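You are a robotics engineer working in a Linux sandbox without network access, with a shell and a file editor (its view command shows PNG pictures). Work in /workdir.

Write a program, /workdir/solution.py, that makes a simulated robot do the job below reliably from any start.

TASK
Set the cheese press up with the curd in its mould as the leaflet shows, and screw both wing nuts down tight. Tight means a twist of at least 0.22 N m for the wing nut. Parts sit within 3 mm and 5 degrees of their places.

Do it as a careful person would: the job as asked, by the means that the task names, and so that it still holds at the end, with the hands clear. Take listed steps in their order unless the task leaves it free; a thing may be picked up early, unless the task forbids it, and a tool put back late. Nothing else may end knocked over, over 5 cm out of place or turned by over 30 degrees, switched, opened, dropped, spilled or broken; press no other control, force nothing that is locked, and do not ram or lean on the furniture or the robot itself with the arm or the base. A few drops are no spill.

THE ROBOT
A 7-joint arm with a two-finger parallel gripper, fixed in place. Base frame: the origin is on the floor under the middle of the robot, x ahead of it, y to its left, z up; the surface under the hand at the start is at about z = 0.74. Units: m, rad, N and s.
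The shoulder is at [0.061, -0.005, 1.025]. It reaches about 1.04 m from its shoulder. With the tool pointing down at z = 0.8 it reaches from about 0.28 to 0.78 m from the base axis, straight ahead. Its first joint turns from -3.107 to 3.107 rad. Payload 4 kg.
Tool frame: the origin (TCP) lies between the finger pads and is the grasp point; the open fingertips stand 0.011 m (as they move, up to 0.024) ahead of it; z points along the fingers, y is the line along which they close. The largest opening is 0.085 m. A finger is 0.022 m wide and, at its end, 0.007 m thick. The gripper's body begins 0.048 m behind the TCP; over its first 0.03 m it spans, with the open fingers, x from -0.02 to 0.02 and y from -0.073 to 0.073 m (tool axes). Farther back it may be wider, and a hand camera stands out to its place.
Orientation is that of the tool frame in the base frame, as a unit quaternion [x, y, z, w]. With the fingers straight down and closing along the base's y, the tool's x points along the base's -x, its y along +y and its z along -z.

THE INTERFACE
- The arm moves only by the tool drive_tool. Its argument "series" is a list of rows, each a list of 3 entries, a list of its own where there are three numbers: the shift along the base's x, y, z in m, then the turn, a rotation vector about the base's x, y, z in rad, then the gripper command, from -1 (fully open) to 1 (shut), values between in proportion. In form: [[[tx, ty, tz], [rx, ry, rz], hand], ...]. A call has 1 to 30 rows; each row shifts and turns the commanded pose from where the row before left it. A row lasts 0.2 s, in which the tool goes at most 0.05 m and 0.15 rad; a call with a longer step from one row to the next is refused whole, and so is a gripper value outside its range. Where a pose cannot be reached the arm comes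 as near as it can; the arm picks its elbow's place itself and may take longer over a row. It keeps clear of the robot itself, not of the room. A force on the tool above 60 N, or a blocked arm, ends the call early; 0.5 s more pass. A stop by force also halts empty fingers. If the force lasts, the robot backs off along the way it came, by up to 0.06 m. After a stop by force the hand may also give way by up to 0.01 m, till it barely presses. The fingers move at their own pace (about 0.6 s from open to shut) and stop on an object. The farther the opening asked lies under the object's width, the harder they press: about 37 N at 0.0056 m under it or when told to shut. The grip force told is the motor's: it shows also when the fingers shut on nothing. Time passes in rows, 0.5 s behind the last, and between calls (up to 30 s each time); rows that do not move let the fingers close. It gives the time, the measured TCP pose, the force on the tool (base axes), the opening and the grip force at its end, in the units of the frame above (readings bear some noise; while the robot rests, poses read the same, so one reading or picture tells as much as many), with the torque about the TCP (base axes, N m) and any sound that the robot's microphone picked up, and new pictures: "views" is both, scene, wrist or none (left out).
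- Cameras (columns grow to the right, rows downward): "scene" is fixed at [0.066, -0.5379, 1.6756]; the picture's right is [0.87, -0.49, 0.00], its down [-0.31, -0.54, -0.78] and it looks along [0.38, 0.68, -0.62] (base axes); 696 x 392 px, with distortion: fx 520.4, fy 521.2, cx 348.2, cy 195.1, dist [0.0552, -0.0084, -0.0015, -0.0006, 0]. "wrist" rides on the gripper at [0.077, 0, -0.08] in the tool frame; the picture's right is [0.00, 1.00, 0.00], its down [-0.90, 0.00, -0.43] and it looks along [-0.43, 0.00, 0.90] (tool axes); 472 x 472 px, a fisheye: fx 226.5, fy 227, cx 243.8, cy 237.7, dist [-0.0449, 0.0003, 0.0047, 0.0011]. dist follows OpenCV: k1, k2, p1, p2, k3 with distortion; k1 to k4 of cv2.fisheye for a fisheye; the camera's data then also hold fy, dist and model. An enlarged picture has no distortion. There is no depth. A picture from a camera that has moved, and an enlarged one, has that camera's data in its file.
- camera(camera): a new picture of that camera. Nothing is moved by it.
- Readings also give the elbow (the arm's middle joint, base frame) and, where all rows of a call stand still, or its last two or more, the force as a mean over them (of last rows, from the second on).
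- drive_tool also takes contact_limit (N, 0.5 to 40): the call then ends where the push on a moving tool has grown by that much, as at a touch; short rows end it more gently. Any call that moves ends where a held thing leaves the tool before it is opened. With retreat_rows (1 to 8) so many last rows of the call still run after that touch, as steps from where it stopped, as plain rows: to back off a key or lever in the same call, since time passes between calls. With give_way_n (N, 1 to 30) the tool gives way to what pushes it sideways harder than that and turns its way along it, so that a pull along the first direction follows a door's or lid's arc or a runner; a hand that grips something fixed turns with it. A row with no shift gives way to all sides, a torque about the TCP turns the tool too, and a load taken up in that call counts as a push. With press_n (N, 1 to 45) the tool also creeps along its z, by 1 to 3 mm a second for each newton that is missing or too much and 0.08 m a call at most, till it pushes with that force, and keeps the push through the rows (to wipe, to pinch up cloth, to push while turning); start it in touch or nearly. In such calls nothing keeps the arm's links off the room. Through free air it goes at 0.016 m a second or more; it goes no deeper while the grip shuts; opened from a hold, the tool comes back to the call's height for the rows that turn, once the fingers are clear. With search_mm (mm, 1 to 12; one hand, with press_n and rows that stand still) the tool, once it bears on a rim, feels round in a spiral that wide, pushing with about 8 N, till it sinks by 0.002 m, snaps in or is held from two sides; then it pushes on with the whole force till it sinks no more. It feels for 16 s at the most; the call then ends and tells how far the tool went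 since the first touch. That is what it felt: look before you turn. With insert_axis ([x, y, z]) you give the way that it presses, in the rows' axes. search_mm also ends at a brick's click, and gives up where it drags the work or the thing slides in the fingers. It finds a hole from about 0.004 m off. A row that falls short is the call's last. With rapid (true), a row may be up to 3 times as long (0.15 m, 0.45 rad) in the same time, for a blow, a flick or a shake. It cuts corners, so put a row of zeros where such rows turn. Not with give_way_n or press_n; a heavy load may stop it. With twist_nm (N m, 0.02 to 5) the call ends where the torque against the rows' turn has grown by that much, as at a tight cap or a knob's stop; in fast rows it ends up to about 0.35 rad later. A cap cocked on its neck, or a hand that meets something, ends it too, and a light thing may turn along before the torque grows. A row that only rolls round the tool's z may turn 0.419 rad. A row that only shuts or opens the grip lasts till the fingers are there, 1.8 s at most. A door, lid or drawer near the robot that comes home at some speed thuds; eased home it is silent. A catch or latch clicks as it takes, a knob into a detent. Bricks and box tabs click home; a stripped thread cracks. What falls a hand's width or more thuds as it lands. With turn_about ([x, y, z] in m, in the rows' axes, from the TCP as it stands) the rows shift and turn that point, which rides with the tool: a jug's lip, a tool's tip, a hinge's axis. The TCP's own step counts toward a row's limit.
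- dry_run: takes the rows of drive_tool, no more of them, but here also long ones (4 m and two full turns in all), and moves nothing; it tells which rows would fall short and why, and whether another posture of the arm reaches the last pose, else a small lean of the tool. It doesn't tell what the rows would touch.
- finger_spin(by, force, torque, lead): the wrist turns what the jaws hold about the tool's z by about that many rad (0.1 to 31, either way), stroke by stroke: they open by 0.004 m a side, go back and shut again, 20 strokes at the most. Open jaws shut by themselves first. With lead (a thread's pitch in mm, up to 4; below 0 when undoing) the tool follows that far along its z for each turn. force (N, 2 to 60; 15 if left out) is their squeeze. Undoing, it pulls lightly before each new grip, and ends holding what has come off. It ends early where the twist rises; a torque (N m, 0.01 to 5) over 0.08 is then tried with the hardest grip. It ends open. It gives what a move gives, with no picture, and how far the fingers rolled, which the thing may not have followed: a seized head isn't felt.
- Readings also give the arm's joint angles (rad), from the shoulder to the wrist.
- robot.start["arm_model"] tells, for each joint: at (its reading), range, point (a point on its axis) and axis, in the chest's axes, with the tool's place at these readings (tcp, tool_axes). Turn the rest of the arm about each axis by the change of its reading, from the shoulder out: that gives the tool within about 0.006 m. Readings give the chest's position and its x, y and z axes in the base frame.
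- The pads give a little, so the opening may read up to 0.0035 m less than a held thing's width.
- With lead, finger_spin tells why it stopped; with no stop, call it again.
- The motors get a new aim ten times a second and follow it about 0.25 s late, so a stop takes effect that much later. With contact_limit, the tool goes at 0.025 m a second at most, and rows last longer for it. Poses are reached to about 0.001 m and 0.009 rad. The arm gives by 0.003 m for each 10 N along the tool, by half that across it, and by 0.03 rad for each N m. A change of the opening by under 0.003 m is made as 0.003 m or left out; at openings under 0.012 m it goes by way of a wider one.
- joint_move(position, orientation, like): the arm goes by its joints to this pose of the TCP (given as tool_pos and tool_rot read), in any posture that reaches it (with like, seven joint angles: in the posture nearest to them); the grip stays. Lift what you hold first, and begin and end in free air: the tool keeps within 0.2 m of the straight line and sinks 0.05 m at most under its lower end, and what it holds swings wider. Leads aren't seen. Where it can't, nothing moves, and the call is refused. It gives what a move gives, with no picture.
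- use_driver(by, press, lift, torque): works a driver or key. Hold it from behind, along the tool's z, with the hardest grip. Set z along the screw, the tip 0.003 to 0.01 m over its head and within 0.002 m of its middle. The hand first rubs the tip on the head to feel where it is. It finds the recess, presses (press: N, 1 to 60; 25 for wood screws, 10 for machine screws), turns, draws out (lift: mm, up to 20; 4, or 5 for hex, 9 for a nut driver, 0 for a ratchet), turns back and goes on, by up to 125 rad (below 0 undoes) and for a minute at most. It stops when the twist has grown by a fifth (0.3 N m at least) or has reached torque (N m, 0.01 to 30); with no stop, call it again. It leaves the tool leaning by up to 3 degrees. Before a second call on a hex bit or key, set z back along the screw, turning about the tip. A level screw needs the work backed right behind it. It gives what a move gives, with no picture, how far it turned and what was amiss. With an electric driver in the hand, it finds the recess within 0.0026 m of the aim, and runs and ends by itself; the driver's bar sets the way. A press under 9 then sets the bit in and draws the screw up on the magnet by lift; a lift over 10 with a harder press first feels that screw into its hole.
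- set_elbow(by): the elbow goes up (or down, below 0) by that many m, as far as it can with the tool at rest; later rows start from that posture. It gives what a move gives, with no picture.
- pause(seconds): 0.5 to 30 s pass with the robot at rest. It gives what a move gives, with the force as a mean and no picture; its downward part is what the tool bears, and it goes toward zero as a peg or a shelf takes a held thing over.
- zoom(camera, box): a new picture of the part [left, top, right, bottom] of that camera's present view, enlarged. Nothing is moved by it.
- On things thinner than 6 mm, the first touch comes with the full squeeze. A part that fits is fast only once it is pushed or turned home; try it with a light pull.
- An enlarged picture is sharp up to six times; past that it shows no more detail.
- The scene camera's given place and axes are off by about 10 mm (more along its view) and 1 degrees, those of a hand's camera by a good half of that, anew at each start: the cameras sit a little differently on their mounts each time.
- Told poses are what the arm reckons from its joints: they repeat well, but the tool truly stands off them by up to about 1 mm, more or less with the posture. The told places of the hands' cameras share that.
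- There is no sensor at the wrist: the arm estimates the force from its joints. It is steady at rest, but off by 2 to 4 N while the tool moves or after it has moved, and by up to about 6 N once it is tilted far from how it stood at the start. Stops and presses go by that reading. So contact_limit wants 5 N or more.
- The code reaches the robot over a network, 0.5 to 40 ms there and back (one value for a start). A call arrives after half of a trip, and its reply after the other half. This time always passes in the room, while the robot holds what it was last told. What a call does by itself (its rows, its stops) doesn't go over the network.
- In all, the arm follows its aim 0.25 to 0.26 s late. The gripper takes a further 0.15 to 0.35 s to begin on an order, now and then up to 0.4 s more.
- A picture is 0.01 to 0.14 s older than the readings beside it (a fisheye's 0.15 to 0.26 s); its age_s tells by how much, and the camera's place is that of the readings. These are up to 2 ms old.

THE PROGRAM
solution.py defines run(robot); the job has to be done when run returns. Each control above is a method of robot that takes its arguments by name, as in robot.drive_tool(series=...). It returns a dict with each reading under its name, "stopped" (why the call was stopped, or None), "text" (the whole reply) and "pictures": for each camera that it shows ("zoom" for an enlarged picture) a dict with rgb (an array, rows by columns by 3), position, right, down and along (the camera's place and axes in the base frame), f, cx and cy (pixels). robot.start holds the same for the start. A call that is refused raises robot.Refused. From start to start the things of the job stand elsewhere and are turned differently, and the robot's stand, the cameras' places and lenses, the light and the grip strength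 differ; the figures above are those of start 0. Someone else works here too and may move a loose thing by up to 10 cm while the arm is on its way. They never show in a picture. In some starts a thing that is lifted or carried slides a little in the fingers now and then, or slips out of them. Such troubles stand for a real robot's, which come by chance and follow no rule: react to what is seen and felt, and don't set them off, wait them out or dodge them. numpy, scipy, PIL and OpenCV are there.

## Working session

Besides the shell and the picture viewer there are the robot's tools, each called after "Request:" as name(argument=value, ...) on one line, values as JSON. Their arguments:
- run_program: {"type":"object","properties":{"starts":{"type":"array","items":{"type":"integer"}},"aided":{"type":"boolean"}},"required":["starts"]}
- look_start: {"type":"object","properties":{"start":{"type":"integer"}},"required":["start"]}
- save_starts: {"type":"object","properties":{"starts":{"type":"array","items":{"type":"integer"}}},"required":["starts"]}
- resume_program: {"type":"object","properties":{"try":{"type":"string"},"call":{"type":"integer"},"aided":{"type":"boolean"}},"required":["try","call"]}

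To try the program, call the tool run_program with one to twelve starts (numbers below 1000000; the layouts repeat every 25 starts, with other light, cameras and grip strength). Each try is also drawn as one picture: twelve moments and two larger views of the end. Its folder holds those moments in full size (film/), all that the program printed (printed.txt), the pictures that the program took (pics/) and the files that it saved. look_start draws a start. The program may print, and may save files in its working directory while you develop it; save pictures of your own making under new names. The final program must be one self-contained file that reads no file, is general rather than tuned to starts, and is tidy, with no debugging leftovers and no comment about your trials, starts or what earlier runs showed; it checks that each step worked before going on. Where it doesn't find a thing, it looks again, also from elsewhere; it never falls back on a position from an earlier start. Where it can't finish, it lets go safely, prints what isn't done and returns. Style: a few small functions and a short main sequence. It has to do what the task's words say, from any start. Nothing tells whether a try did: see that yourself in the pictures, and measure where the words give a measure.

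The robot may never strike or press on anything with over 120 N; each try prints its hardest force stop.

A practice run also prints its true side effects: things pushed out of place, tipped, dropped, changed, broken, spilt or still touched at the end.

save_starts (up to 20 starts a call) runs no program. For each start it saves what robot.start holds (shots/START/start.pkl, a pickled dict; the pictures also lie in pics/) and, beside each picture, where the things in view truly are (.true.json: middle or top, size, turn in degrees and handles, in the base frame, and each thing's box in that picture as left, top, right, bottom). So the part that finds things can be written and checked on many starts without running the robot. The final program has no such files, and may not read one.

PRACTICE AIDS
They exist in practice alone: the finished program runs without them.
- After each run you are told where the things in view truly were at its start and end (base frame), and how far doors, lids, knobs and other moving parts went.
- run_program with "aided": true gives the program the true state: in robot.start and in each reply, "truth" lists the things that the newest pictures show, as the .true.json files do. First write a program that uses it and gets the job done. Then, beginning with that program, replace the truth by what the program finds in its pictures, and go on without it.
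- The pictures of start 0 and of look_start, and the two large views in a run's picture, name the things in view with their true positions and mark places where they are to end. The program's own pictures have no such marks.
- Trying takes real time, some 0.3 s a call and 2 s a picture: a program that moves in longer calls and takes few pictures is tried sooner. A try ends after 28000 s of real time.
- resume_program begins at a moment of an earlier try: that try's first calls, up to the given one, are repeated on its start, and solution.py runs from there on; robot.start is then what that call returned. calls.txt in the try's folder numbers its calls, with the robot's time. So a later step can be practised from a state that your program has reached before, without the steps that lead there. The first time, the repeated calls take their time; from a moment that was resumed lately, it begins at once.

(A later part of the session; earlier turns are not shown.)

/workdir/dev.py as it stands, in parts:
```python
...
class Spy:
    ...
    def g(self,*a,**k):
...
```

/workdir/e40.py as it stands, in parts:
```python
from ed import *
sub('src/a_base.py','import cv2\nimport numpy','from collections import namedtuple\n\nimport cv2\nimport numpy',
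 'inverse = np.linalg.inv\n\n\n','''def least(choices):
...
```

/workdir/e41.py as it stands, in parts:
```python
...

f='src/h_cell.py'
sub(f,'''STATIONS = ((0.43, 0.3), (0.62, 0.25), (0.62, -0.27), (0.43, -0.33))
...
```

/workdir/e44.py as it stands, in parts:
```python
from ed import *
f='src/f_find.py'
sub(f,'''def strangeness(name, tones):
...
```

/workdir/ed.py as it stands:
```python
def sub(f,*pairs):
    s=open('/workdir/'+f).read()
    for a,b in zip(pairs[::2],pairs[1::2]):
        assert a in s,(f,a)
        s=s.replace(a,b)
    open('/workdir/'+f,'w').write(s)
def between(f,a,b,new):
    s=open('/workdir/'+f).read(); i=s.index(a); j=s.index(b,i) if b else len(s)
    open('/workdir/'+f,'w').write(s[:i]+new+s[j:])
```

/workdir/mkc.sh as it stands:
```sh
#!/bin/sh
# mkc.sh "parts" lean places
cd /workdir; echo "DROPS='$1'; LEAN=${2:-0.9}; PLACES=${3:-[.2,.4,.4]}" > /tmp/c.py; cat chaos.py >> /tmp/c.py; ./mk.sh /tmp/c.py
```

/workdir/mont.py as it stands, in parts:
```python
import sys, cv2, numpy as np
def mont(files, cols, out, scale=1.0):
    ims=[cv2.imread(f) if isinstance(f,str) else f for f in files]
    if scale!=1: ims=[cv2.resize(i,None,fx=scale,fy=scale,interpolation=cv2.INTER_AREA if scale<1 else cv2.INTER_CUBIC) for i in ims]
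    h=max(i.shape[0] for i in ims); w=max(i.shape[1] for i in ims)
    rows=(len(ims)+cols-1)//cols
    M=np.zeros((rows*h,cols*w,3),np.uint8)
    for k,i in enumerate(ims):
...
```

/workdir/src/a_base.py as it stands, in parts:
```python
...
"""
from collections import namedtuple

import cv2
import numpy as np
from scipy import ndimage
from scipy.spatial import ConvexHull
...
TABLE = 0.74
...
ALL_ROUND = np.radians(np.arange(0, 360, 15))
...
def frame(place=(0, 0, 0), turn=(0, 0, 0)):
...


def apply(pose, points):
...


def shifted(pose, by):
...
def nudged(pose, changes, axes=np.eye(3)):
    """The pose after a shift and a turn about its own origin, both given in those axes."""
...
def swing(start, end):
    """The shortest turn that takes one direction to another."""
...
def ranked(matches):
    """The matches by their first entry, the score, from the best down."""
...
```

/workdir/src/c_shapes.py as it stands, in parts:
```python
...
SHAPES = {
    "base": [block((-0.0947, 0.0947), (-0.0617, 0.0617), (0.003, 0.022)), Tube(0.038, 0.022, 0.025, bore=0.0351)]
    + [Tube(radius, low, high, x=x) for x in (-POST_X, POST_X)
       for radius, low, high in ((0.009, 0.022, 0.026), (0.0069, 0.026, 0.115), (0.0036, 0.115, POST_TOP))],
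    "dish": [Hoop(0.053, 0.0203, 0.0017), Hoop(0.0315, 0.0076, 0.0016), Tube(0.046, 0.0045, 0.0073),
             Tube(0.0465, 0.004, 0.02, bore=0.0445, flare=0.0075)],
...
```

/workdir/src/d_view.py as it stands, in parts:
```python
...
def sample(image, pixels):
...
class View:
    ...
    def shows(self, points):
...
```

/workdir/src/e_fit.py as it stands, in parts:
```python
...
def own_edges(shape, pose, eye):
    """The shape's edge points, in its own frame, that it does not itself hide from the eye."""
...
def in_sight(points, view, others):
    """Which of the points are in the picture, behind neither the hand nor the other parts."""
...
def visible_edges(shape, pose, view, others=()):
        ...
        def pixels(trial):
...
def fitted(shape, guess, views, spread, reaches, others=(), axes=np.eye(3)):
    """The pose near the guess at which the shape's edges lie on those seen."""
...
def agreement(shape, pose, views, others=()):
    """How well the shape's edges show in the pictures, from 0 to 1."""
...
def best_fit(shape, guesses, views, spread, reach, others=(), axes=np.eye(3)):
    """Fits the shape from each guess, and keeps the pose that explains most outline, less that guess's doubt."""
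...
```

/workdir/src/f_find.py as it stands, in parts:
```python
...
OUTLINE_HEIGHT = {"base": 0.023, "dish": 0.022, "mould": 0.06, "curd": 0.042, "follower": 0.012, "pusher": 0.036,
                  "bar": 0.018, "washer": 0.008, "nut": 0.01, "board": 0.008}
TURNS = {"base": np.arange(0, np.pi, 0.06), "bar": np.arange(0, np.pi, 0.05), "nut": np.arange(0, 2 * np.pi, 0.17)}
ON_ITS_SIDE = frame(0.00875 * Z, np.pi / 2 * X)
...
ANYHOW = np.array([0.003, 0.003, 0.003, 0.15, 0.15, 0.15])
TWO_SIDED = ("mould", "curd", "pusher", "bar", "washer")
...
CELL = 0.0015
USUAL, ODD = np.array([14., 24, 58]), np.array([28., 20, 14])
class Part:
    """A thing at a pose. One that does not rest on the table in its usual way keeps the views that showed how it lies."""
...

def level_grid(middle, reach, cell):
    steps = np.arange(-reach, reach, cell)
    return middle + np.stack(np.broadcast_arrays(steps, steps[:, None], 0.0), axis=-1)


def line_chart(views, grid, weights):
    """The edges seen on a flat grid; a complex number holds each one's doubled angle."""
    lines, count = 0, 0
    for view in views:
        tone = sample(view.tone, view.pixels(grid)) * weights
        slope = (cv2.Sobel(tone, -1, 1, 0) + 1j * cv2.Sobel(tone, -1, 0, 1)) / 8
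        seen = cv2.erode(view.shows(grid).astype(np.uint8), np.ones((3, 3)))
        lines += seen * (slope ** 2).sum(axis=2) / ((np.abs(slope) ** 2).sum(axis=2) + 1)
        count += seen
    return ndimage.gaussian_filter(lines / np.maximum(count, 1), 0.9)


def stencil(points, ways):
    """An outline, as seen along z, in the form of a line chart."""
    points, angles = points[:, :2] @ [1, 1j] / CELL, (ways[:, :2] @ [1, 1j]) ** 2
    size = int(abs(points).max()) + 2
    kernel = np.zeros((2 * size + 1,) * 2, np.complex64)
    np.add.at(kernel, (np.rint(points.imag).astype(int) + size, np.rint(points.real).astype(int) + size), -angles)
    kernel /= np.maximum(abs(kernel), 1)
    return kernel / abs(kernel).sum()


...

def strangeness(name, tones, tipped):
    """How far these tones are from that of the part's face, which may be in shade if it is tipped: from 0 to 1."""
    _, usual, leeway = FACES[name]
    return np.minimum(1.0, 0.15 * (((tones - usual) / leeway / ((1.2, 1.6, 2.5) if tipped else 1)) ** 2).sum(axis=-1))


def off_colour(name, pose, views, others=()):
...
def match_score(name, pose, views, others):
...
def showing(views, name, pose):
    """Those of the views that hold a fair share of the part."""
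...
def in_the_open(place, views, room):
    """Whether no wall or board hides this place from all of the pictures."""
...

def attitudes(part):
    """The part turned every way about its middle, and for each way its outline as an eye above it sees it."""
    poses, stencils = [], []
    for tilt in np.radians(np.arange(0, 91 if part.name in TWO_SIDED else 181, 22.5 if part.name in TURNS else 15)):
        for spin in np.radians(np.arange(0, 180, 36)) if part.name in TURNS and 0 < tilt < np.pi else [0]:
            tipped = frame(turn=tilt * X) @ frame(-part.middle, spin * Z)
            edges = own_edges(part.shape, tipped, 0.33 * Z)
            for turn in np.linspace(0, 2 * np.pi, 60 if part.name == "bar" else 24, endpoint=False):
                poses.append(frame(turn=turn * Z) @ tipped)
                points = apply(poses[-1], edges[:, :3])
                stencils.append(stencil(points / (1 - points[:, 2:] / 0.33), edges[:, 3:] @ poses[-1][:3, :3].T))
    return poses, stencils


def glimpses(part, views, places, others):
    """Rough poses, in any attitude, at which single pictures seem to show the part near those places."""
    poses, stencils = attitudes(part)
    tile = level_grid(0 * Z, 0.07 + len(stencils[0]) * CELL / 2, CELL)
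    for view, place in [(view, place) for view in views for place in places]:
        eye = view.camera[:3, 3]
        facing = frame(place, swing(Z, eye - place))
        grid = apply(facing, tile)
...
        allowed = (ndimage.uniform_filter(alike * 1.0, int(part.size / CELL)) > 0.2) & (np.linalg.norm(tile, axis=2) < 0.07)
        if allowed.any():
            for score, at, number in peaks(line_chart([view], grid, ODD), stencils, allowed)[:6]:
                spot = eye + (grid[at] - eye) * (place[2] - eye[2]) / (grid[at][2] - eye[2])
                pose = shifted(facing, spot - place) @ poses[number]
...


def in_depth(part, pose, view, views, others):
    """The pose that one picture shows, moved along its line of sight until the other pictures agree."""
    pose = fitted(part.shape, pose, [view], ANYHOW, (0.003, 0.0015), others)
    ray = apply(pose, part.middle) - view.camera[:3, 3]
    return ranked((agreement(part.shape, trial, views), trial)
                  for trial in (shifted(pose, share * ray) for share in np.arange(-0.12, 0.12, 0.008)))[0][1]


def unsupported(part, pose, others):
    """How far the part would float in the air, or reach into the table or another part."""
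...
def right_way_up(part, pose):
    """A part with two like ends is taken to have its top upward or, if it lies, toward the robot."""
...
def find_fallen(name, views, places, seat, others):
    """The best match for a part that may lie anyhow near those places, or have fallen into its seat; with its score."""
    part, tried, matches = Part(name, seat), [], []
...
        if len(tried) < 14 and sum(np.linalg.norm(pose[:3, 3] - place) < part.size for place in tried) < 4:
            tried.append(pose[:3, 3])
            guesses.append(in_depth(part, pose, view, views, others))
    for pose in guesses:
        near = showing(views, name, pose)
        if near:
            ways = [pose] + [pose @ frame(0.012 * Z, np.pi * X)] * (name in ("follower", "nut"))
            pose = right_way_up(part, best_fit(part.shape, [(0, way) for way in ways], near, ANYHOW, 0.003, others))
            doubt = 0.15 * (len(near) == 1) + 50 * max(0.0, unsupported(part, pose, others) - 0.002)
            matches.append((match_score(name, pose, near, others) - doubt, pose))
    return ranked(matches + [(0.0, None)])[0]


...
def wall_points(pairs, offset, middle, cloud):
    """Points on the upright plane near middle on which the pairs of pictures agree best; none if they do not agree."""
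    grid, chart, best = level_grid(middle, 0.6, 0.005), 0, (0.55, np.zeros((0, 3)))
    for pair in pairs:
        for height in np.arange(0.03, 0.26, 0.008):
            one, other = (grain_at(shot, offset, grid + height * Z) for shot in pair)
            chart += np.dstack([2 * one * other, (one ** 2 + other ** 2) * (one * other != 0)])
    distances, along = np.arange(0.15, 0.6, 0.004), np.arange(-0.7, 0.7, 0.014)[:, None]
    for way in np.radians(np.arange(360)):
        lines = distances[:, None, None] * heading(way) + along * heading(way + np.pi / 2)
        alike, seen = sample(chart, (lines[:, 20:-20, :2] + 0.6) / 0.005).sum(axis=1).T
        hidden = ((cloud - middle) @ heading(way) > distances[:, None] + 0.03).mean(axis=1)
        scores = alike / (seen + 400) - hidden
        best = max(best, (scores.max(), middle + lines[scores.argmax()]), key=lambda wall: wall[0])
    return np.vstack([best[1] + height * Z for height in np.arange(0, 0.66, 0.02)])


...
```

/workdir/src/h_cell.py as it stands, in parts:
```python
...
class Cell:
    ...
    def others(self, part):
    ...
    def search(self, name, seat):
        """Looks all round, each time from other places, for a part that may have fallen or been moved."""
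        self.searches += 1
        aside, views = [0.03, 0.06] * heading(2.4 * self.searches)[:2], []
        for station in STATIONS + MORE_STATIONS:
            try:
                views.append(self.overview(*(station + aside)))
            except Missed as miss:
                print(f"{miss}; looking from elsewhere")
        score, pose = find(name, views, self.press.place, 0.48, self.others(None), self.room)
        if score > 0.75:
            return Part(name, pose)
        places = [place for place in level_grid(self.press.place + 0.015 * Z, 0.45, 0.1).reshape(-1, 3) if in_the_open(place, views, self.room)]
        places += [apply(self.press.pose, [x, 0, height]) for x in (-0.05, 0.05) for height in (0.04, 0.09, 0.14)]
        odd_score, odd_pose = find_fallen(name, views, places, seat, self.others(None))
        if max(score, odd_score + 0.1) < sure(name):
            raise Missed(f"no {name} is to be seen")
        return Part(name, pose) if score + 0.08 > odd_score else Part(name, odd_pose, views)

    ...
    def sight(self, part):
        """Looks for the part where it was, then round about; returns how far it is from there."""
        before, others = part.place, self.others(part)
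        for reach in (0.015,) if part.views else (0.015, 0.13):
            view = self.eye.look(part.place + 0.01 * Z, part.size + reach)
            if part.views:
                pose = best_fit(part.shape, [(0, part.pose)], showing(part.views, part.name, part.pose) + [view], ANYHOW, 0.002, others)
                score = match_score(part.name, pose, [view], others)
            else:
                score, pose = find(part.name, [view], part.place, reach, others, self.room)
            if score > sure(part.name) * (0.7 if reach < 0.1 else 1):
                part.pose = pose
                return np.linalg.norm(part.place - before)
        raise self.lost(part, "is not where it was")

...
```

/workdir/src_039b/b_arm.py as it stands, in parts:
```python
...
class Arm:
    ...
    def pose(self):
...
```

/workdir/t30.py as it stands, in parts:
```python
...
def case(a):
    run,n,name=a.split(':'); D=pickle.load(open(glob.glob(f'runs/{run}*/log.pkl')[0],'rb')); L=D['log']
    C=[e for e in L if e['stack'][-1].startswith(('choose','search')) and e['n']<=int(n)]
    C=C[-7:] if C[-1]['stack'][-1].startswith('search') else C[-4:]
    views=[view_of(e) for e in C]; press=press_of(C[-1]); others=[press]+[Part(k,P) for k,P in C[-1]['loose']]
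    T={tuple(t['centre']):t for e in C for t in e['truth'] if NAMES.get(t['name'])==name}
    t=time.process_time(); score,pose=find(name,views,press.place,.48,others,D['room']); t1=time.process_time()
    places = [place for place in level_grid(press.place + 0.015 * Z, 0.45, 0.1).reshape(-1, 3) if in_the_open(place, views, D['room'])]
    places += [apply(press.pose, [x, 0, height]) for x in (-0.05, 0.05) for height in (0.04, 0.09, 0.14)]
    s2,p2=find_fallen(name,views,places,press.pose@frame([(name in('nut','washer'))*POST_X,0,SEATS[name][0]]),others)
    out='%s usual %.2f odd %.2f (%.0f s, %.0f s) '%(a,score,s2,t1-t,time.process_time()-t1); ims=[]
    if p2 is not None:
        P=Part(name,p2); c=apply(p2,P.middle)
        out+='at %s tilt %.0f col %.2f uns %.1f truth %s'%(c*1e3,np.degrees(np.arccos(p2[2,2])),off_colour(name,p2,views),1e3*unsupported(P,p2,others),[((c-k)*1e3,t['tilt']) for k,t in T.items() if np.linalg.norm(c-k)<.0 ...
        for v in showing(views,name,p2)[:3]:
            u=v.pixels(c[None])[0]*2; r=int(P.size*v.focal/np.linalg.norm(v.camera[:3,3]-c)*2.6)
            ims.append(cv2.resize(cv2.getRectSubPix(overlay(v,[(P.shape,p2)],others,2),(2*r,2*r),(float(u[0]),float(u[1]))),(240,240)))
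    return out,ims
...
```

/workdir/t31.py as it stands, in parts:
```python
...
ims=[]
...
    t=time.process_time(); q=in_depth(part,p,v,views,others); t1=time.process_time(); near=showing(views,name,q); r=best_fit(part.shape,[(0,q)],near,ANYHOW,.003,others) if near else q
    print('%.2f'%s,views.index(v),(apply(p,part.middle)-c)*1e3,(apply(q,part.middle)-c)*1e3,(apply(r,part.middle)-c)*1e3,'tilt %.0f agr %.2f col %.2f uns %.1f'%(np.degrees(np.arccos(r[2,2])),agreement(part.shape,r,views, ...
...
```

```bash
cd /workdir && cat > e45.py <<'EOF'
from ed import *
f='src/f_find.py'
sub('src/a_base.py','from scipy import ndimage','from scipy import fft, ndimage')
between(f,'def level_grid','def line_chart','''def level_grid(middle, reach, cell):
    count = fft.next_fast_len(int(2 * reach / cell))
    steps = (np.arange(count) - count // 2) * cell
    return middle + np.stack(np.broadcast_arrays(steps, steps[:, None], 0.0), axis=-1)


''')
between(f,'def stencil(','def strangeness','''def stencil(points, ways, size):
    """An outline, as seen along z, as the spectrum of a line chart of that size."""
    kernel, cells = np.zeros((size, size), np.complex64), np.rint(points / CELL).astype(int)
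    np.add.at(kernel, (cells[:, 1], cells[:, 0]), -(ways[:, :2] @ [1, 1j]) ** 2)
    kernel /= np.maximum(abs(kernel), 1)
    return fft.fft2(kernel / abs(kernel).sum()).conj()


def peaks(lines, stencils, allowed):
    """The cells of the chart at which an outline shows best, from the best down: score, cell and the stencil's number."""
    spectrum, best, which = fft.fft2(lines.astype(np.complex64)), np.full(lines.shape, -1, np.float32), np.zeros(lines.shape, int)
    for number, outline in enumerate(stencils):
        score = fft.ifft2(spectrum * outline).real
        which[score > best], best = number, np.maximum(best, score)
    return ranked((best[at], at, which[at]) for at in zip(*np.nonzero(allowed & (best == ndimage.maximum_filter(best, 11)))))


def likely_poses(name, views, middle, reach):
    """Poses on the table at which the part's outline shows best, each with its score."""
    rest, level = ON_ITS_SIDE if name == "nut" else np.eye(4), OUTLINE_HEIGHT[name]
    edges = own_edges(SHAPES[name], rest, 9 * Z)
    edges = edges[(abs(apply(rest, edges[:, :3])[:, 2] - level) < 0.0055) & (abs(edges[:, 3:] @ rest[2, :3]) < 0.5)]
    grid = level_grid(np.r_[middle[:2], TABLE + level], reach + Part(name, rest).size, CELL)
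    poses = [frame(turn=turn * Z) @ rest for turn in TURNS.get(name, [0.0])]
    stencils = (stencil(apply(pose, edges[:, :3]), edges[:, 3:] @ pose[:3, :3].T, len(grid)) for pose in poses)
    found = peaks(line_chart(views, grid, USUAL), stencils, np.linalg.norm(grid[..., :2] - middle[:2], axis=2) < reach)
    return [(score, shifted(poses[number], grid[at] - level * Z)) for score, at, number in found[:40]]


''')
sub(f,'def attitudes(part):','def attitudes(part, size):','poses[-1][:3, :3].T))','poses[-1][:3, :3].T, size))',
'''    poses, stencils = attitudes(part)
    tile = level_grid(0 * Z, 0.07 + len(stencils[0]) * CELL / 2, CELL)
''','''    tile = level_grid(0 * Z, 0.07 + np.linalg.norm(part.points - part.middle, axis=1).max(), CELL)
    poses, stencils = attitudes(part, len(tile))
''','''(lines[:, 20:-20, :2] + 0.6) / 0.005''','''(lines[:, 20:-20, :2] + middle[:2] - grid[0, 0, :2]) / 0.005''')
sub('src/h_cell.py','score = match_score(part.name, pose, [view], others)','score = agreement(part.shape, pose, [view], others)')
EOF
python3 e45.py; export OMP_NUM_THREADS=1;  time python3 t30.py 041_start35:247:follower 041_start36:359:pusher 039_start31:104:mould 038_start36:722:nut; ./mkc.sh "mould follower pusher washer nut"
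```

```text
041_start35:247:follower usual 0.40 odd 0.84 (1 s, 24 s) at [558.27 154.67 768.53] tilt 37 col 0.03 uns 1.0 truth [(array([ 0.27,  0.67, -0.47]), 37)]
041_start36:359:pusher usual 0.44 odd 0.63 (1 s, 12 s) at [678.47 235.32 759.53] tilt 90 col 0.15 uns 0.2 truth [(array([ 0.47,  0.32, -0.47]), 90)]
039_start31:104:mould usual 0.22 odd 0.23 (1 s, 13 s) at [586.73 352.16 881.82] tilt 87 col 0.02 uns 3.7 truth [(array([0.45, 0.5 , 0.77]), 90)]
038_start36:722:nut usual 0.00 odd 0.41 (1 s, 16 s) at [631.45 421.98 753.73] tilt 47 col 0.07 uns 0.5 truth [(array([-0.55,  0.98, -0.27]), 49)]
real	0m42.605s
user	1m8.257s
sys	0m0.760s
```

```bash
cd /workdir && cat > e46.py <<'EOF'
from ed import *
f='src/f_find.py'
sub('src/a_base.py','from collections import namedtuple\n','from collections import namedtuple\nfrom copy import deepcopy\n')
between(f,'def glimpses(','def in_depth','''def unexplained(view, others):
    """A copy of the view in which the edges of these known parts are blanked out."""
    rest = deepcopy(view)
    for other in others:
        edges = visible_edges(other.shape, other.pose, view)
        ends = [view.pixels(apply(other.pose, edges[:, :3] + by * edges[:, 3:])) for by in (-0.003, 0.003)]
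        cv2.polylines(rest.clear, np.stack(ends, axis=1).round().astype(np.int32), False, 0, 2)
    return rest


def glimpses(part, view, places, others, tile, poses, stencils):
    """Rough poses, in any attitude, at which the picture seems to show the part near those places."""
    eye, rest = view.camera[:3, 3], unexplained(view, others)
    for place in places:
        facing = frame(place, swing(Z, eye - place))
        grid = apply(facing, tile)
        alike = view.shows(grid) & (strangeness(part.name, sample(view.tone, view.pixels(grid)), True) < 0.25)
        allowed = (ndimage.uniform_filter(alike * 1.0, int(part.size / CELL)) > 0.2) & (np.linalg.norm(tile, axis=2) < 0.07)
        for score, at, number in peaks(line_chart([rest], grid, ODD), stencils, allowed)[:4] if allowed.any() else ():
            spot = eye + (grid[at] - eye) * (place[2] - eye[2]) / (grid[at][2] - eye[2])
            pose = shifted(facing, spot - place) @ poses[number]
            if unsupported(part, pose, others) < 0.025:
                yield score - off_colour(part.name, pose, [view], others) / 2, pose, view


''')
sub(f,'''    for _, pose, view in ranked(glimpses(part, views, places, others)):
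''','''    tile = level_grid(0 * Z, 0.07 + np.linalg.norm(part.points - part.middle, axis=1).max(), CELL)
    ways = attitudes(part, len(tile))
    for _, pose, view in ranked(glimpse for view in views for glimpse in glimpses(part, view, places, others, tile, *ways)):
''','len(tried) < 14','len(tried) < 24','''            ways = [pose] + [pose @ frame(0.012 * Z, np.pi * X)] * (name in ("follower", "nut"))
''','''            ends = [pose] + [pose @ frame(0.012 * Z, np.pi * X)] * (name in ("follower", "nut"))
''','[(0, way) for way in ways]','[(0, end) for end in ends]')
sub('t30.py',"    s2,p2=find_fallen(","    import lib; G=[]; g0=lib.__dict__.setdefault('_g',lib.glimpses)\n    def g(*a):\n        r=list(g0(*a)); G.extend(r); return r\n    lib.glimpses=g\n    s2,p2=find_fallen(",
"; ims=[]\n","; ims=[]\n    out+='ranks %s '%[(i,round(float(x[0]),2)) for i,x in enumerate(ranked(G)[:60]) if min([np.linalg.norm(apply(x[1],Part(name,x[1]).middle)-k) for k in T]+[9])<.012][:4]\n")
EOF
python3 e46.py; export OMP_NUM_THREADS=1;  time python3 t30.py 041_start35:247:follower 041_start36:359:pusher 039_start31:104:mould 038_start36:722:nut 038_start35:233:curd 041_start35:346:follower
```

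```text
041_start35:247:follower usual 0.40 odd 0.84 (1 s, 23 s) ranks [(0, 0.6), (4, 0.44), (13, 0.29)] at [558.28 154.67 768.51] tilt 36 col 0.03 uns 1.0 truth [(array([ 0.28,  0.67, -0.49]), 37)]
041_start36:359:pusher usual 0.44 odd 0.63 (1 s, 12 s) ranks [(1, 0.46), (2, 0.44), (3, 0.44), (4, 0.43)] at [678.47 235.32 759.53] tilt 90 col 0.15 uns 0.2 truth [(array([ 0.47,  0.32, -0.47]), 90)]
039_start31:104:mould usual 0.22 odd 0.50 (1 s, 14 s) ranks [] at [447.47 500.91 769.75] tilt 91 col 0.03 uns 1.1 truth [(array([-0.53,  0.91,  0.75]), 90)]
038_start36:722:nut usual 0.00 odd 0.00 (1 s, 20 s) ranks [(0, 0.33), (1, 0.33), (2, 0.18), (3, 0.17)] 
038_start35:233:curd usual 0.00 odd 0.56 (1 s, 6 s) ranks [(5, 0.24), (6, 0.23), (17, 0.13), (21, 0.12)] at [542.99 279.15 828.72] tilt 3 col 0.01 uns 0.7 truth [(array([ 1.99,  5.15, -5.28]), 23)]
041_start35:346:follower usual 0.23 odd 0.81 (1 s, 23 s) ranks [(0, 0.49), (1, 0.49), (2, 0.47), (3, 0.42)] at [598.76 468.86 756.17] tilt 125 col 0.01 uns 0.9 truth [(array([ 0.76,  0.86, -0.83]), 126)]
real	0m59.275s
user	1m42.613s
sys	0m0.884s
```

```bash
cd /workdir && python3 - <<'EOF'
from ed import *
sub('t31.py',"for s,p,v in ranked(glimpses(part,views,[c+[.01,.02,0]],others))[:6]:","tile=level_grid(0*Z,.07+np.linalg.norm(part.points-part.middle,axis=1).max(),CELL); ways=attitudes(part,len(tile))\nfor s,p,v in ranked(g for v in views for g in glimpses(part,v,[c+[.01,.02,0],c+[-.03,.0,.005],c+[.02,-.04,-.005]],others,tile,*ways) if np.linalg.norm(apply(g[1],part.middle)-c)<.03)[:6]:")
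EOF
export OMP_NUM_THREADS=1; python3 t31.py 038_start36:722:nut 0 pics/a.png;  python3 t31.py 039_start31:104:mould 0 pics/b.png; python3 mont.py pics/m.png 1 1 pics/a.png pics/b.png
```

```text
[((0.632, 0.421, 0.754), 49), ((0.644, 0.341, 0.892), 0)] [0.58 0.36 0.74]
shows [True, True, True, False] True
0.32 1 [-2.77  5.27  0.  ] [-1.12  4.15 -7.18] [-2.1   4.28 -5.82] tilt 93 agr 0.28 col 0.09 uns 13.1 4 0.3 0.2 s
0.32 1 [-5.92  5.69  5.  ] [-2.75  4.13 -4.68] [-3.19  3.87 -5.24] tilt 94 agr 0.26 col 0.09 uns 12.6 4 0.3 0.2 s
0.32 1 [-1.    5.05 -5.  ] [-18.44   8.28  36.68] [-17.98   8.37  35.21] tilt 82 agr 0.15 col 0.13 uns 7.5 3 0.3 0.2 s
0.22 0 [-16.9    3.75   5.  ] [-52.7   -7.42  54.57] [-52.97  -7.31  54.71] tilt 168 agr 0.26 col 0.42 uns 10.6 3 0.3 0.1 s
0.18 1 [-14.91   6.49  -5.  ] [-12.59   3.85 -10.49] [-12.54   3.45 -10.8 ] tilt 157 agr 0.27 col 0.35 uns 14.7 4 0.3 0.2 s
0.17 0 [-13.07   5.15   0.  ] [-12.88   4.92   0.31] [-11.48   6.3   -1.9 ] tilt 166 agr 0.29 col 0.15 uns 2.0 3 0.3 0.2 s
[((0.448, 0.5, 0.769), 90)] [0.56 0.38 0.74]
shows [True, True, False, False] True
0.43 0 [-1.51  1.39  5.  ] [ 0.4   5.47 -4.74] [ 0.74  5.37 -3.65] tilt 96 agr 0.44 col 0.02 uns 6.3 2 0.3 0.2 s
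0.38 0 [ 2.71  4.58 -5.  ] [-1.1   0.96  1.89] [-0.54  0.89  0.87] tilt 90 agr 0.53 col 0.03 uns 1.1 2 0.3 0.2 s
0.38 0 [0.97 1.94 0.  ] [ 1.67  6.45 -7.97] [ 1.18  5.64 -4.28] tilt 96 agr 0.43 col 0.03 uns 6.9 2 0.3 0.2 s
0.25 1 [3.99 4.99 0.  ] [ 3.95  6.97 -1.44] [ 3.55  7.44 -0.8 ] tilt 83 agr 0.40 col 0.02 uns 3.8 2 0.3 0.2 s
0.25 1 [ 2.04  4.69 -5.  ] [ 4.52  3.48 -0.84] [4.21 3.27 0.45] tilt 92 agr 0.47 col 0.01 uns 0.4 2 0.3 0.2 s
0.24 1 [2.91 4.45 5.  ] [ 4.1   7.06 -1.91] [ 3.61  7.4  -0.8 ] tilt 83 agr 0.43 col 0.02 uns 3.7 2 0.3 0.2 s
```

View /workdir/pics/m.png

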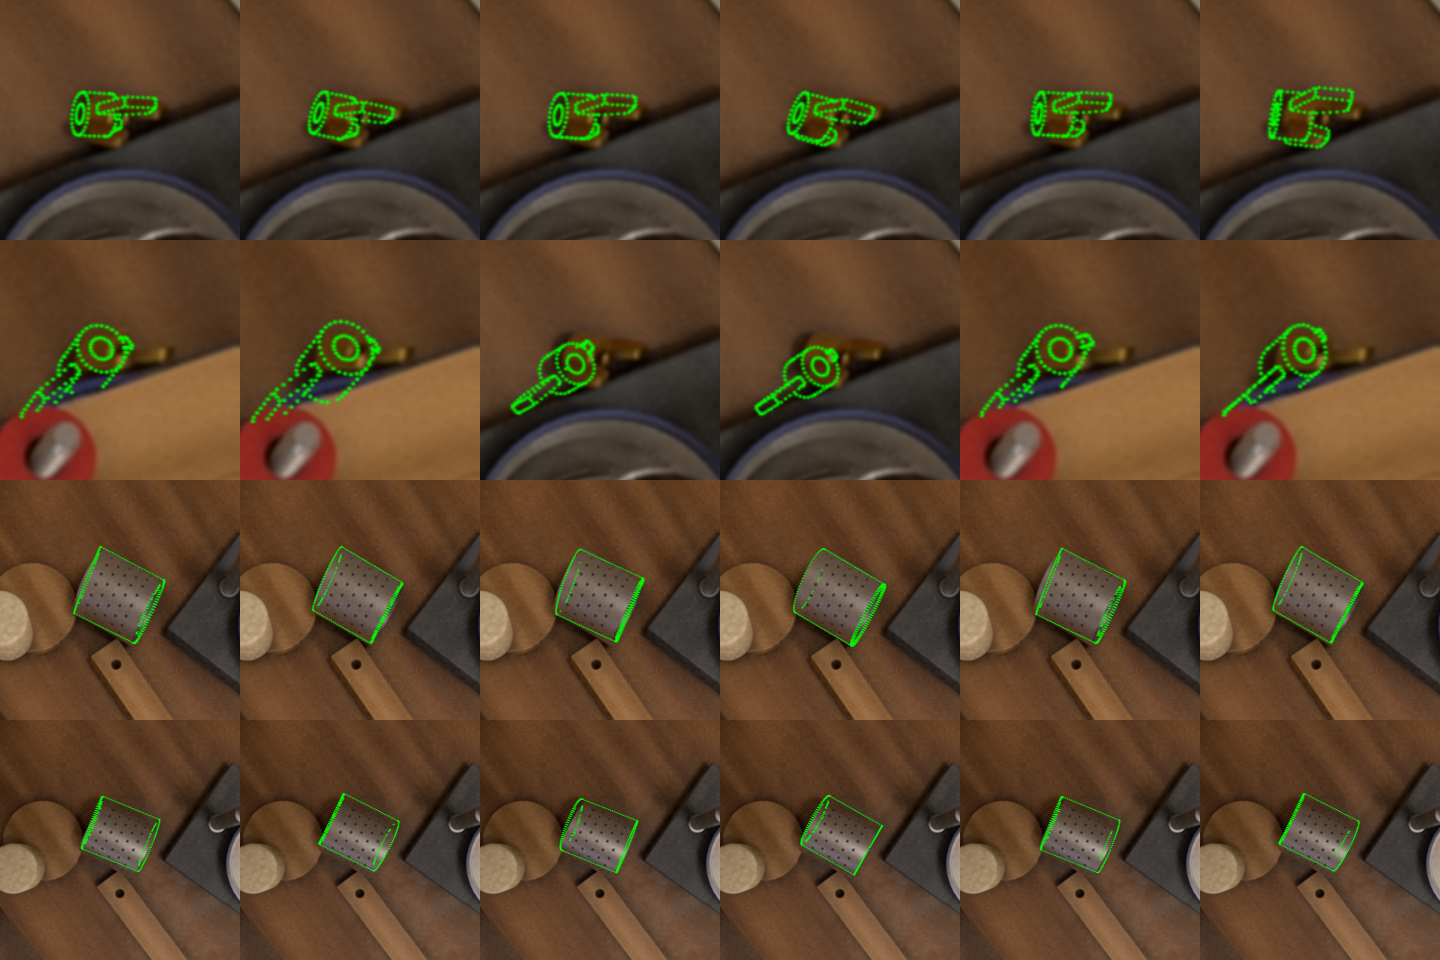

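```bash
cd /workdir && cat > e47.py <<'EOF'
from ed import *
f='src/f_find.py'
between(f,'def in_depth','def unsupported','''def in_depth(part, pose, view, views, others):
    """Both poses that have this outline in one picture, each moved along its line of sight until the others agree."""
    ray, mirror = apply(pose, part.middle) - view.camera[:3, 3], np.eye(4)
    mirror[:3] -= 2 * np.outer(ray, np.r_[ray, -ray @ apply(pose, part.middle)]) / (ray @ ray)
    for way in (pose, mirror @ pose @ np.diag([1, -1, 1, 1])):
        way = fitted(part.shape, way, [view], ANYHOW, (0.003, 0.0015), others)
        trials = [shifted(way, share * ray) for share in np.arange(-0.12, 0.12, 0.008)]
        yield ranked((agreement(part.shape, trial, views) - 5 * unsupported(part, trial, others), trial) for trial in trials)[0][1]


''')
between(f,'def find_fallen','def stereo_points','''def judged(part, guess, views, others):
    """The score and the pose of the best match near a guess."""
    near = showing(views, part.name, guess)
    if not near:
        return -1.0, guess
    pose = right_way_up(part, best_fit(part.shape, [(0, guess)], near, ANYHOW, 0.003, others))
    doubt = 0.15 * (len(near) == 1) + 30 * max(0.0, unsupported(part, pose, others) - 0.002)
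    return match_score(part.name, pose, near, others) - doubt, pose


def find_fallen(name, views, places, seat, others):
    """The best match for a part that may lie anyhow near those places, or have fallen into its seat; with its score."""
    part, tried, chance = Part(name, seat), [], np.random.default_rng(0)
    tile = level_grid(0 * Z, 0.07 + np.linalg.norm(part.points - part.middle, axis=1).max(), CELL)
    ways = attitudes(part, len(tile))
    guesses = [seat @ frame(turn=spin * Z) for spin in (ALL_ROUND[:12:2] if name == "nut" else [0])]
    for _, pose, view in ranked(glimpse for view in views for glimpse in glimpses(part, view, places, others, tile, *ways)):
        if len(tried) < 20 and sum(np.linalg.norm(pose[:3, 3] - place) < part.size for place in tried) < 5:
            tried.append(pose[:3, 3])
            guesses += in_depth(part, pose, view, views, others)
    matches = ranked(judged(part, guess, views, others) for guess in guesses)
    matches += [judged(part, pose @ frame(0.012 * Z, np.pi * X), views, others) for _, pose in matches[:4] if name not in TWO_SIDED]
    for rank in (0, 0, 1, 2) * 7:
        shaken = nudged(ranked(matches)[min(rank, len(matches) - 1)][1], 1.3 * ANYHOW * chance.normal(size=6))
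        matches.append(judged(part, shaken, views, others))
    return ranked(matches)[0]


''')
EOF
python3 e47.py; export OMP_NUM_THREADS=1;  time python3 t30.py 041_start35:247:follower 041_start36:359:pusher 039_start31:104:mould 038_start36:722:nut 038_start35:233:curd 041_start35:346:follower
```

```text
041_start35:247:follower usual 0.40 odd 0.84 (1 s, 38 s) ranks [(0, 0.6), (4, 0.44), (13, 0.29)] at [558.26 154.59 768.67] tilt 36 col 0.03 uns 0.8 truth [(array([ 0.26,  0.59, -0.33]), 37)]
041_start36:359:pusher usual 0.44 odd 0.63 (1 s, 24 s) ranks [(1, 0.46), (2, 0.44), (3, 0.44), (4, 0.43)] at [678.47 235.32 759.54] tilt 90 col 0.15 uns 0.2 truth [(array([ 0.47,  0.32, -0.46]), 90)]
039_start31:104:mould usual 0.22 odd 0.51 (1 s, 25 s) ranks [] at [447.39 500.8  770.19] tilt 90 col 0.03 uns 1.5 truth [(array([-0.61,  0.8 ,  1.19]), 90)]
038_start36:722:nut usual 0.00 odd 0.26 (1 s, 33 s) ranks [(0, 0.33), (1, 0.33), (2, 0.18), (3, 0.17)] at [629.26 425.96 755.4 ] tilt 56 col 0.06 uns 1.3 truth [(array([-2.74,  4.96,  1.4 ]), 49)]
038_start35:233:curd usual 0.00 odd 0.59 (1 s, 13 s) ranks [(5, 0.24), (6, 0.23), (17, 0.13), (21, 0.12)] at [541.1  273.76 840.14] tilt 49 col 0.01 uns 0.8 truth [(array([ 0.1 , -0.24,  6.14]), 23)]
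041_start35:346:follower usual 0.23 odd 0.81 (1 s, 38 s) ranks [(0, 0.49), (1, 0.49), (2, 0.47), (3, 0.42)] at [598.76 468.88 756.14] tilt 125 col 0.01 uns 0.9 truth [(array([ 0.76,  0.88, -0.86]), 126)]
real	1m45.666s
user	2m56.392s
sys	0m0.980s
```

```bash
cd /workdir && cp src/f_find.py /tmp/f_blank.py && cat > e48.py <<'EOF'
from ed import *
f='src/f_find.py'
between(f,'def unexplained','def glimpses','')
sub(f,'eye, rest = view.camera[:3, 3], unexplained(view, others)','eye = view.camera[:3, 3]','[rest], grid','[view], grid','    for place in places:\n        facing','    for place in places + part.middle:\n        facing')
sub('src/a_base.py','from copy import deepcopy\n','')
sub('src/h_cell.py','self.press.place + 0.015 * Z, 0.45','self.press.place + 0.003 * Z, 0.45','(0.04, 0.09, 0.14)','(0.025, 0.08, 0.13)')
sub('t30.py','0.015 * Z','0.003 * Z','(0.04, 0.09, 0.14)','(0.025, 0.08, 0.13)')
sub('t31.py','[c+[.01,.02,0],c+[-.03,.0,.005],c+[.02,-.04,-.005]]','[c+[.01,.02,0],c+[-.03,.0,.005],c+[.02,-.04,-.005]]-part.middle','q=in_depth(part,p,v,views,others)','q=next(in_depth(part,p,v,views,others))')
EOF
python3 e48.py; export OMP_NUM_THREADS=1;  time python3 t30.py 041_start35:247:follower 041_start36:359:pusher 039_start31:104:mould 038_start36:722:nut 038_start35:233:curd 041_start35:346:follower
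```

```text
041_start35:247:follower usual 0.40 odd 0.84 (1 s, 45 s) ranks [(12, 0.55)] at [558.26 154.65 768.53] tilt 36 col 0.03 uns 1.0 truth [(array([ 0.26,  0.65, -0.47]), 37)]
041_start36:359:pusher usual 0.44 odd 0.63 (1 s, 26 s) ranks [(2, 0.46), (3, 0.46), (4, 0.43), (5, 0.43)] at [678.45 235.32 759.57] tilt 90 col 0.15 uns 0.2 truth [(array([ 0.45,  0.32, -0.43]), 90)]
039_start31:104:mould usual 0.22 odd 0.42 (1 s, 29 s) ranks [(2, 0.44)] at [582.06 329.91 919.17] tilt 28 col 0.02 uns 1.5 truth [(array([0.45, 0.5 , 0.77]), 90)]
038_start36:722:nut usual 0.00 odd 0.42 (1 s, 34 s) ranks [(2, 0.34), (4, 0.34), (5, 0.33), (7, 0.32)] at [643.95 345.77 883.47] tilt 157 col 0.07 uns 2.5 truth [(array([-0.05,  4.77, -8.53]), 0)]
038_start35:233:curd usual 0.00 odd 0.82 (1 s, 13 s) ranks [(2, 0.54), (3, 0.54), (7, 0.44), (12, 0.4)] at [541.51 274.58 832.37] tilt 21 col 0.01 uns 0.8 truth [(array([ 0.51,  0.58, -1.63]), 23)]
041_start35:346:follower usual 0.23 odd 0.81 (1 s, 44 s) ranks [(16, 0.49), (18, 0.47), (20, 0.46), (26, 0.4)] at [598.53 468.75 756.38] tilt 125 col 0.01 uns 0.7 truth [(array([ 0.53,  0.75, -0.62]), 126)]
real	1m59.370s
user	3m18.999s
sys	0m0.895s
```

```bash
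cd /workdir && cat > e49.py <<'EOF'
from ed import *
f='src/f_find.py'
sub('src/a_base.py','from collections import namedtuple\n','from collections import namedtuple\nfrom copy import copy\n')
sub(f,'def glimpses(','''def unexplained(view, others):
    """A copy of the view in which the edges of these known parts are blanked out."""
    rest = copy(view)
    rest.clear = view.clear.copy()
    for other in others:
        edges = visible_edges(other.shape, other.pose, view)
        ends = [view.pixels(apply(other.pose, edges[:, :3] + by * edges[:, 3:])) for by in (-0.003, 0.003)]
        cv2.polylines(rest.clear, np.stack(ends, axis=1).round().astype(np.int32), False, 0, 2)
    return rest


def glimpses(''','def glimpses(part, view, places, others, tile, poses, stencils):','def glimpses(part, view, rest, places, others, tile, poses, stencils):',
'''        for score, at, number in peaks(line_chart([view], grid, ODD), stencils, allowed)[:4] if allowed.any() else ():
''','''        lines = 0.4 * line_chart([view], grid, ODD) + 0.6 * line_chart([rest], grid, ODD)
        for score, at, number in peaks(lines, stencils, allowed)[:4] if allowed.any() else ():
''')
between(f,'def judged','def stereo_points','''def find_fallen(name, views, places, seat, others):
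    """The best match for a part that may lie anyhow near those places, or have fallen into its seat; with its score."""
    def judged(guess):
        near = showing(views, name, guess)
        if not near:
            return -1.0, guess
        pose = right_way_up(part, best_fit(part.shape, [(0, guess)], near, ANYHOW, 0.003, others))
        doubt = 0.15 * (len(near) == 1) + 30 * max(0.0, unsupported(part, pose, others) - 0.002)
        return match_score(name, pose, [rests[view] for view in near], others) - doubt, pose

    part, rests, tried = Part(name, seat), {view: unexplained(view, others) for view in views}, []
    tile = level_grid(0 * Z, 0.07 + np.linalg.norm(part.points - part.middle, axis=1).max(), CELL)
    ways, chance = attitudes(part, len(tile)), np.random.default_rng(0)
    guesses = [seat @ frame(turn=spin * Z) for spin in (ALL_ROUND[:12:2] if name == "nut" else [0])]
    for _, pose, view in ranked(seen for pair in rests.items() for seen in glimpses(part, *pair, places, others, tile, *ways)):
        if len(tried) < 20 and sum(np.linalg.norm(pose[:3, 3] - place) < part.size for place in tried) < 5:
            tried.append(pose[:3, 3])
            guesses += in_depth(part, pose, view, views, others)
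    matches = ranked(map(judged, guesses))
    matches += [judged(pose @ frame(0.012 * Z, np.pi * X)) for _, pose in matches[:4] if name not in TWO_SIDED]
    for rank in (0, 0, 1, 2) * 7:
        pose = ranked(matches)[min(rank, len(matches) - 1)][1]
        matches.append(judged(nudged(pose, 1.3 * ANYHOW * chance.normal(size=6))))
    return ranked(matches)[0]


''')
sub('t31.py','glimpses(part,v,','glimpses(part,v,unexplained(v,others),')
EOF
python3 e49.py; export OMP_NUM_THREADS=1;  time python3 t30.py 041_start35:247:follower 041_start36:359:pusher 039_start31:104:mould 038_start36:722:nut 038_start35:233:curd 041_start35:346:follower
```

```text
041_start35:247:follower usual 0.40 odd 0.86 (1 s, 43 s) ranks [(12, 0.32)] at [558.26 154.66 768.54] tilt 36 col 0.03 uns 0.9 truth [(array([ 0.26,  0.66, -0.46]), 37)]
041_start36:359:pusher usual 0.44 odd 0.63 (1 s, 27 s) ranks [(1, 0.46), (2, 0.46), (3, 0.43), (4, 0.43)] at [678.45 235.32 759.57] tilt 90 col 0.15 uns 0.2 truth [(array([ 0.45,  0.32, -0.43]), 90)]
039_start31:104:mould usual 0.22 odd 0.41 (1 s, 25 s) ranks [(0, 0.43)] at [846.95 112.96 768.71] tilt 84 col 0.04 uns 3.0 truth [(array([0.45, 0.5 , 0.77]), 90)]
038_start36:722:nut usual 0.00 odd 0.24 (1 s, 36 s) ranks [(0, 0.33), (1, 0.33), (5, 0.15), (6, 0.13)] at [616.3  426.56 757.72] tilt 171 col 0.22 uns 0.4 truth [(array([-15.7 ,   5.56,   3.72]), 49)]
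038_start35:233:curd usual 0.00 odd 0.83 (2 s, 15 s) ranks [(0, 0.35), (1, 0.33), (9, 0.22), (10, 0.21)] at [541.54 274.59 832.3 ] tilt 21 col 0.01 uns 0.6 truth [(array([ 0.54,  0.59, -1.7 ]), 23)]
041_start35:346:follower usual 0.23 odd 0.81 (1 s, 44 s) ranks [(0, 0.49), (1, 0.47), (2, 0.46), (3, 0.4)] at [598.53 468.75 756.38] tilt 125 col 0.01 uns 0.7 truth [(array([ 0.53,  0.75, -0.62]), 126)]
real	1m56.815s
user	3m16.318s
sys	0m0.951s
```

```bash
cd /workdir && cat > e50.py <<'EOF'
from ed import *
f='src/f_find.py'
between(f,'def attitudes','def unexplained','''def attitudes(part, size):
    """The part turned every way about its middle: for each tilt, the poses and their outlines as an eye above sees them."""
    for tilt in np.radians(np.arange(0, 91 if part.name in TWO_SIDED else 181, 18)):
        poses, stencils = [], []
        for spin in np.radians(np.arange(0, 180, 30)) if part.name in TURNS and 0 < tilt < np.pi else [0]:
            tipped = frame(turn=tilt * X) @ frame(-part.middle, spin * Z)
            edges = own_edges(part.shape, tipped, 0.33 * Z)
            for turn in np.linspace(0, 2 * np.pi, 60 if part.name == "bar" else 24, endpoint=False):
                poses.append(frame(turn=turn * Z) @ tipped)
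                points = apply(poses[-1], edges[:, :3])
                stencils.append(stencil(points / (1 - points[:, 2:] / 0.33), edges[:, 3:] @ poses[-1][:3, :3].T, size))
        yield poses, stencils


''')
between(f,'def glimpses','def in_depth','''def glimpses(part, rests, places):
    """Rough poses, in any attitude, at which single pictures seem to show the part near those places."""
    tile = level_grid(0 * Z, 0.07 + np.linalg.norm(part.points - part.middle, axis=1).max(), CELL)
    tilts = list(attitudes(part, len(tile)))
    for view, place in [(view, place + part.middle) for view in rests for place in places]:
        eye = view.camera[:3, 3]
        facing = frame(place, swing(Z, eye - place))
        grid = apply(facing, tile)
        alike = view.shows(grid) & (strangeness(part.name, sample(view.tone, view.pixels(grid)), True) < 0.25)
        allowed = (ndimage.uniform_filter(alike * 1.0, int(part.size / CELL)) > 0.2) & (np.linalg.norm(tile, axis=2) < 0.07)
        lines = 0.3 * line_chart([view], grid, ODD) + 0.7 * line_chart([rests[view]], grid, ODD)
        for poses, stencils in tilts if allowed.any() else ():
            for score, at, number in peaks(lines, stencils, allowed)[:2]:
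                spot = eye + (grid[at] - eye) * (place[2] - eye[2]) / (grid[at][2] - eye[2])
                pose = shifted(facing, spot - place) @ poses[number]
                yield score - off_colour(part.name, pose, [view]) / 2, pose, view


''')
between(f,'def find_fallen','def stereo_points','''def leading(matches, part, each):
    """The matches from the best down, but no more than so many at each place."""
    middles = []
    for match in ranked(matches):
        middle = apply(match[1], part.middle)
        if sum(np.linalg.norm(middle - other) < 0.03 for other in middles) < each:
            middles.append(middle)
            yield match


def find_fallen(name, views, places, seat, others, room):
    """The best match for a part that may lie anyhow near those places, or have fallen into its seat; with its score."""
    def judged(guess):
        near = showing(views, name, guess)
        if not near:
            return -1.0, guess
        pose = right_way_up(part, best_fit(part.shape, [(0, guess)], near, ANYHOW, 0.003, others))
        doubt = 0.15 * (len(near) == 1) + 30 * max(0.0, unsupported(part, pose, others) - 0.002)
        return match_score(name, pose, [rests[view] for view in near], others) - doubt, pose

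    def possible(pose, view):
        seen = in_sight(apply(pose, part.points), view, others).mean() > 0.4
        return seen and unsupported(part, pose, others) < 0.025 and in_the_open(pose[:3, 3], [view], room)

    part, rests = Part(name, seat), {view: unexplained(view, others) for view in views}
    hints = [hint for hint in ranked(glimpses(part, rests, places))[:400] if possible(*hint[1:])]
    guesses = [guess for hint in list(leading(hints, part, 8))[:32] for guess in in_depth(part, *hint[1:], views, others)]
    guesses += [seat @ frame(turn=spin * Z) for spin in (ALL_ROUND[:12:2] if name == "nut" else [0])]
    matches, chance = list(leading(map(judged, guesses), part, 1))[:3], np.random.default_rng(0)
    for rank in range(len(matches)):
        if name not in TWO_SIDED:
            matches[rank] = ranked([matches[rank], judged(matches[rank][1] @ frame(0.012 * Z, np.pi * X))])[0]
        for shake in (1.5, 1.0) * 5:
            matches[rank] = ranked([matches[rank], judged(nudged(matches[rank][1], shake * ANYHOW * chance.normal(size=6)))])[0]
    return ranked(matches)[0]


''')
sub('src/h_cell.py','seat, self.others(None))\n        if max','seat, self.others(None), self.room)\n        if max')
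sub('t30.py',"SEATS[name][0]]),others)","SEATS[name][0]]),others,D['room'])")
sub('t31.py',"ranked(g for v in views for g in glimpses(part,v,unexplained(v,others),","ranked(g for g in glimpses(part,{v:unexplained(v,others) for v in views},","-part.middle,others,tile,*ways)","-part.middle)","; ways=attitudes(part,len(tile))","")
EOF
python3 e50.py; export OMP_NUM_THREADS=1;  time python3 t30.py 041_start35:247:follower 041_start36:359:pusher 039_start31:104:mould 038_start36:722:nut 038_start35:233:curd 041_start35:346:follower
```

```text
041_start35:247:follower usual 0.40 odd 0.86 (1 s, 60 s) ranks [(2, 0.61), (3, 0.6), (6, 0.53), (8, 0.51)] at [558.25 154.66 768.56] tilt 37 col 0.03 uns 1.0 truth [(array([ 0.25,  0.66, -0.44]), 37)]
041_start36:359:pusher usual 0.44 odd 0.63 (1 s, 33 s) ranks [(1, 0.47), (2, 0.46), (3, 0.46), (4, 0.45)] at [678.45 235.32 759.57] tilt 90 col 0.15 uns 0.2 truth [(array([ 0.45,  0.32, -0.43]), 90)]
039_start31:104:mould usual 0.22 odd 0.40 (1 s, 42 s) ranks [(0, 0.42)] at [843.57 114.42 775.6 ] tilt 84 col 0.03 uns 3.9 truth [(array([0.45, 0.5 , 0.77]), 90)]
038_start36:722:nut usual 0.00 odd 0.45 (1 s, 54 s) ranks [(0, 0.32), (1, 0.31), (2, 0.31), (3, 0.3)] at [631.47 421.98 753.7 ] tilt 47 col 0.07 uns 0.5 truth [(array([-0.53,  0.98, -0.3 ]), 49)]
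038_start35:233:curd usual 0.00 odd 0.83 (1 s, 20 s) ranks [(0, 0.32), (2, 0.31), (4, 0.3), (5, 0.29)] at [541.56 274.51 832.29] tilt 22 col 0.01 uns 0.1 truth [(array([ 0.56,  0.51, -1.71]), 23)]
041_start35:346:follower usual 0.23 odd 0.81 (1 s, 51 s) ranks [(4, 0.4), (5, 0.38), (6, 0.37), (7, 0.37)] at [598.75 468.85 756.2 ] tilt 125 col 0.01 uns 0.9 truth [(array([ 0.75,  0.85, -0.8 ]), 126)]
real	2m31.814s
user	4m26.888s
sys	0m0.939s
```

```bash
cd /workdir && export OMP_NUM_THREADS=1; python3 t30.py 039_start31:104:mould >/dev/null & python3 t31.py 039_start31:104:mould 0 pics/b.png; wait;  python3 mont.py pics/m.png 1 1 pics/b.png pics/m.png
```

```text
[((0.448, 0.5, 0.769), 90)] [0.56 0.38 0.74]
shows [True, True, False, False] True
0.44 0 [-1.51  1.39  5.  ] [-0.64  4.27 -1.65] [-0.58  4.38 -1.59] tilt 96 agr 0.44 col 0.03 uns 4.3 2 0.4 0.2 s
0.38 0 [ 1.1   4.44 -5.  ] [-0.05  2.13 -1.19] [-0.4   1.36 -0.04] tilt 91 agr 0.53 col 0.03 uns 0.1 2 0.3 0.2 s
0.38 0 [0.97 1.94 0.  ] [ 0.66  5.24 -4.91] [ 0.69  5.34 -3.62] tilt 96 agr 0.47 col 0.02 uns 6.3 2 0.3 0.2 s
0.31 0 [0.97 1.94 0.  ] [-0.85  1.08  1.61] [-0.48  1.28  0.34] tilt 91 agr 0.50 col 0.03 uns 0.2 2 0.3 0.2 s
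0.27 0 [-3.    2.94  5.  ] [-1.69  1.67  2.6 ] [-0.52  1.21  0.54] tilt 91 agr 0.54 col 0.03 uns 0.5 2 0.4 0.2 s
0.27 0 [2.53 2.03 0.  ] [-2.67 -4.37 10.3 ] [-3.43 -6.95 13.38] tilt 48 agr 0.29 col 0.03 uns 0.5 2 0.4 0.2 s
```

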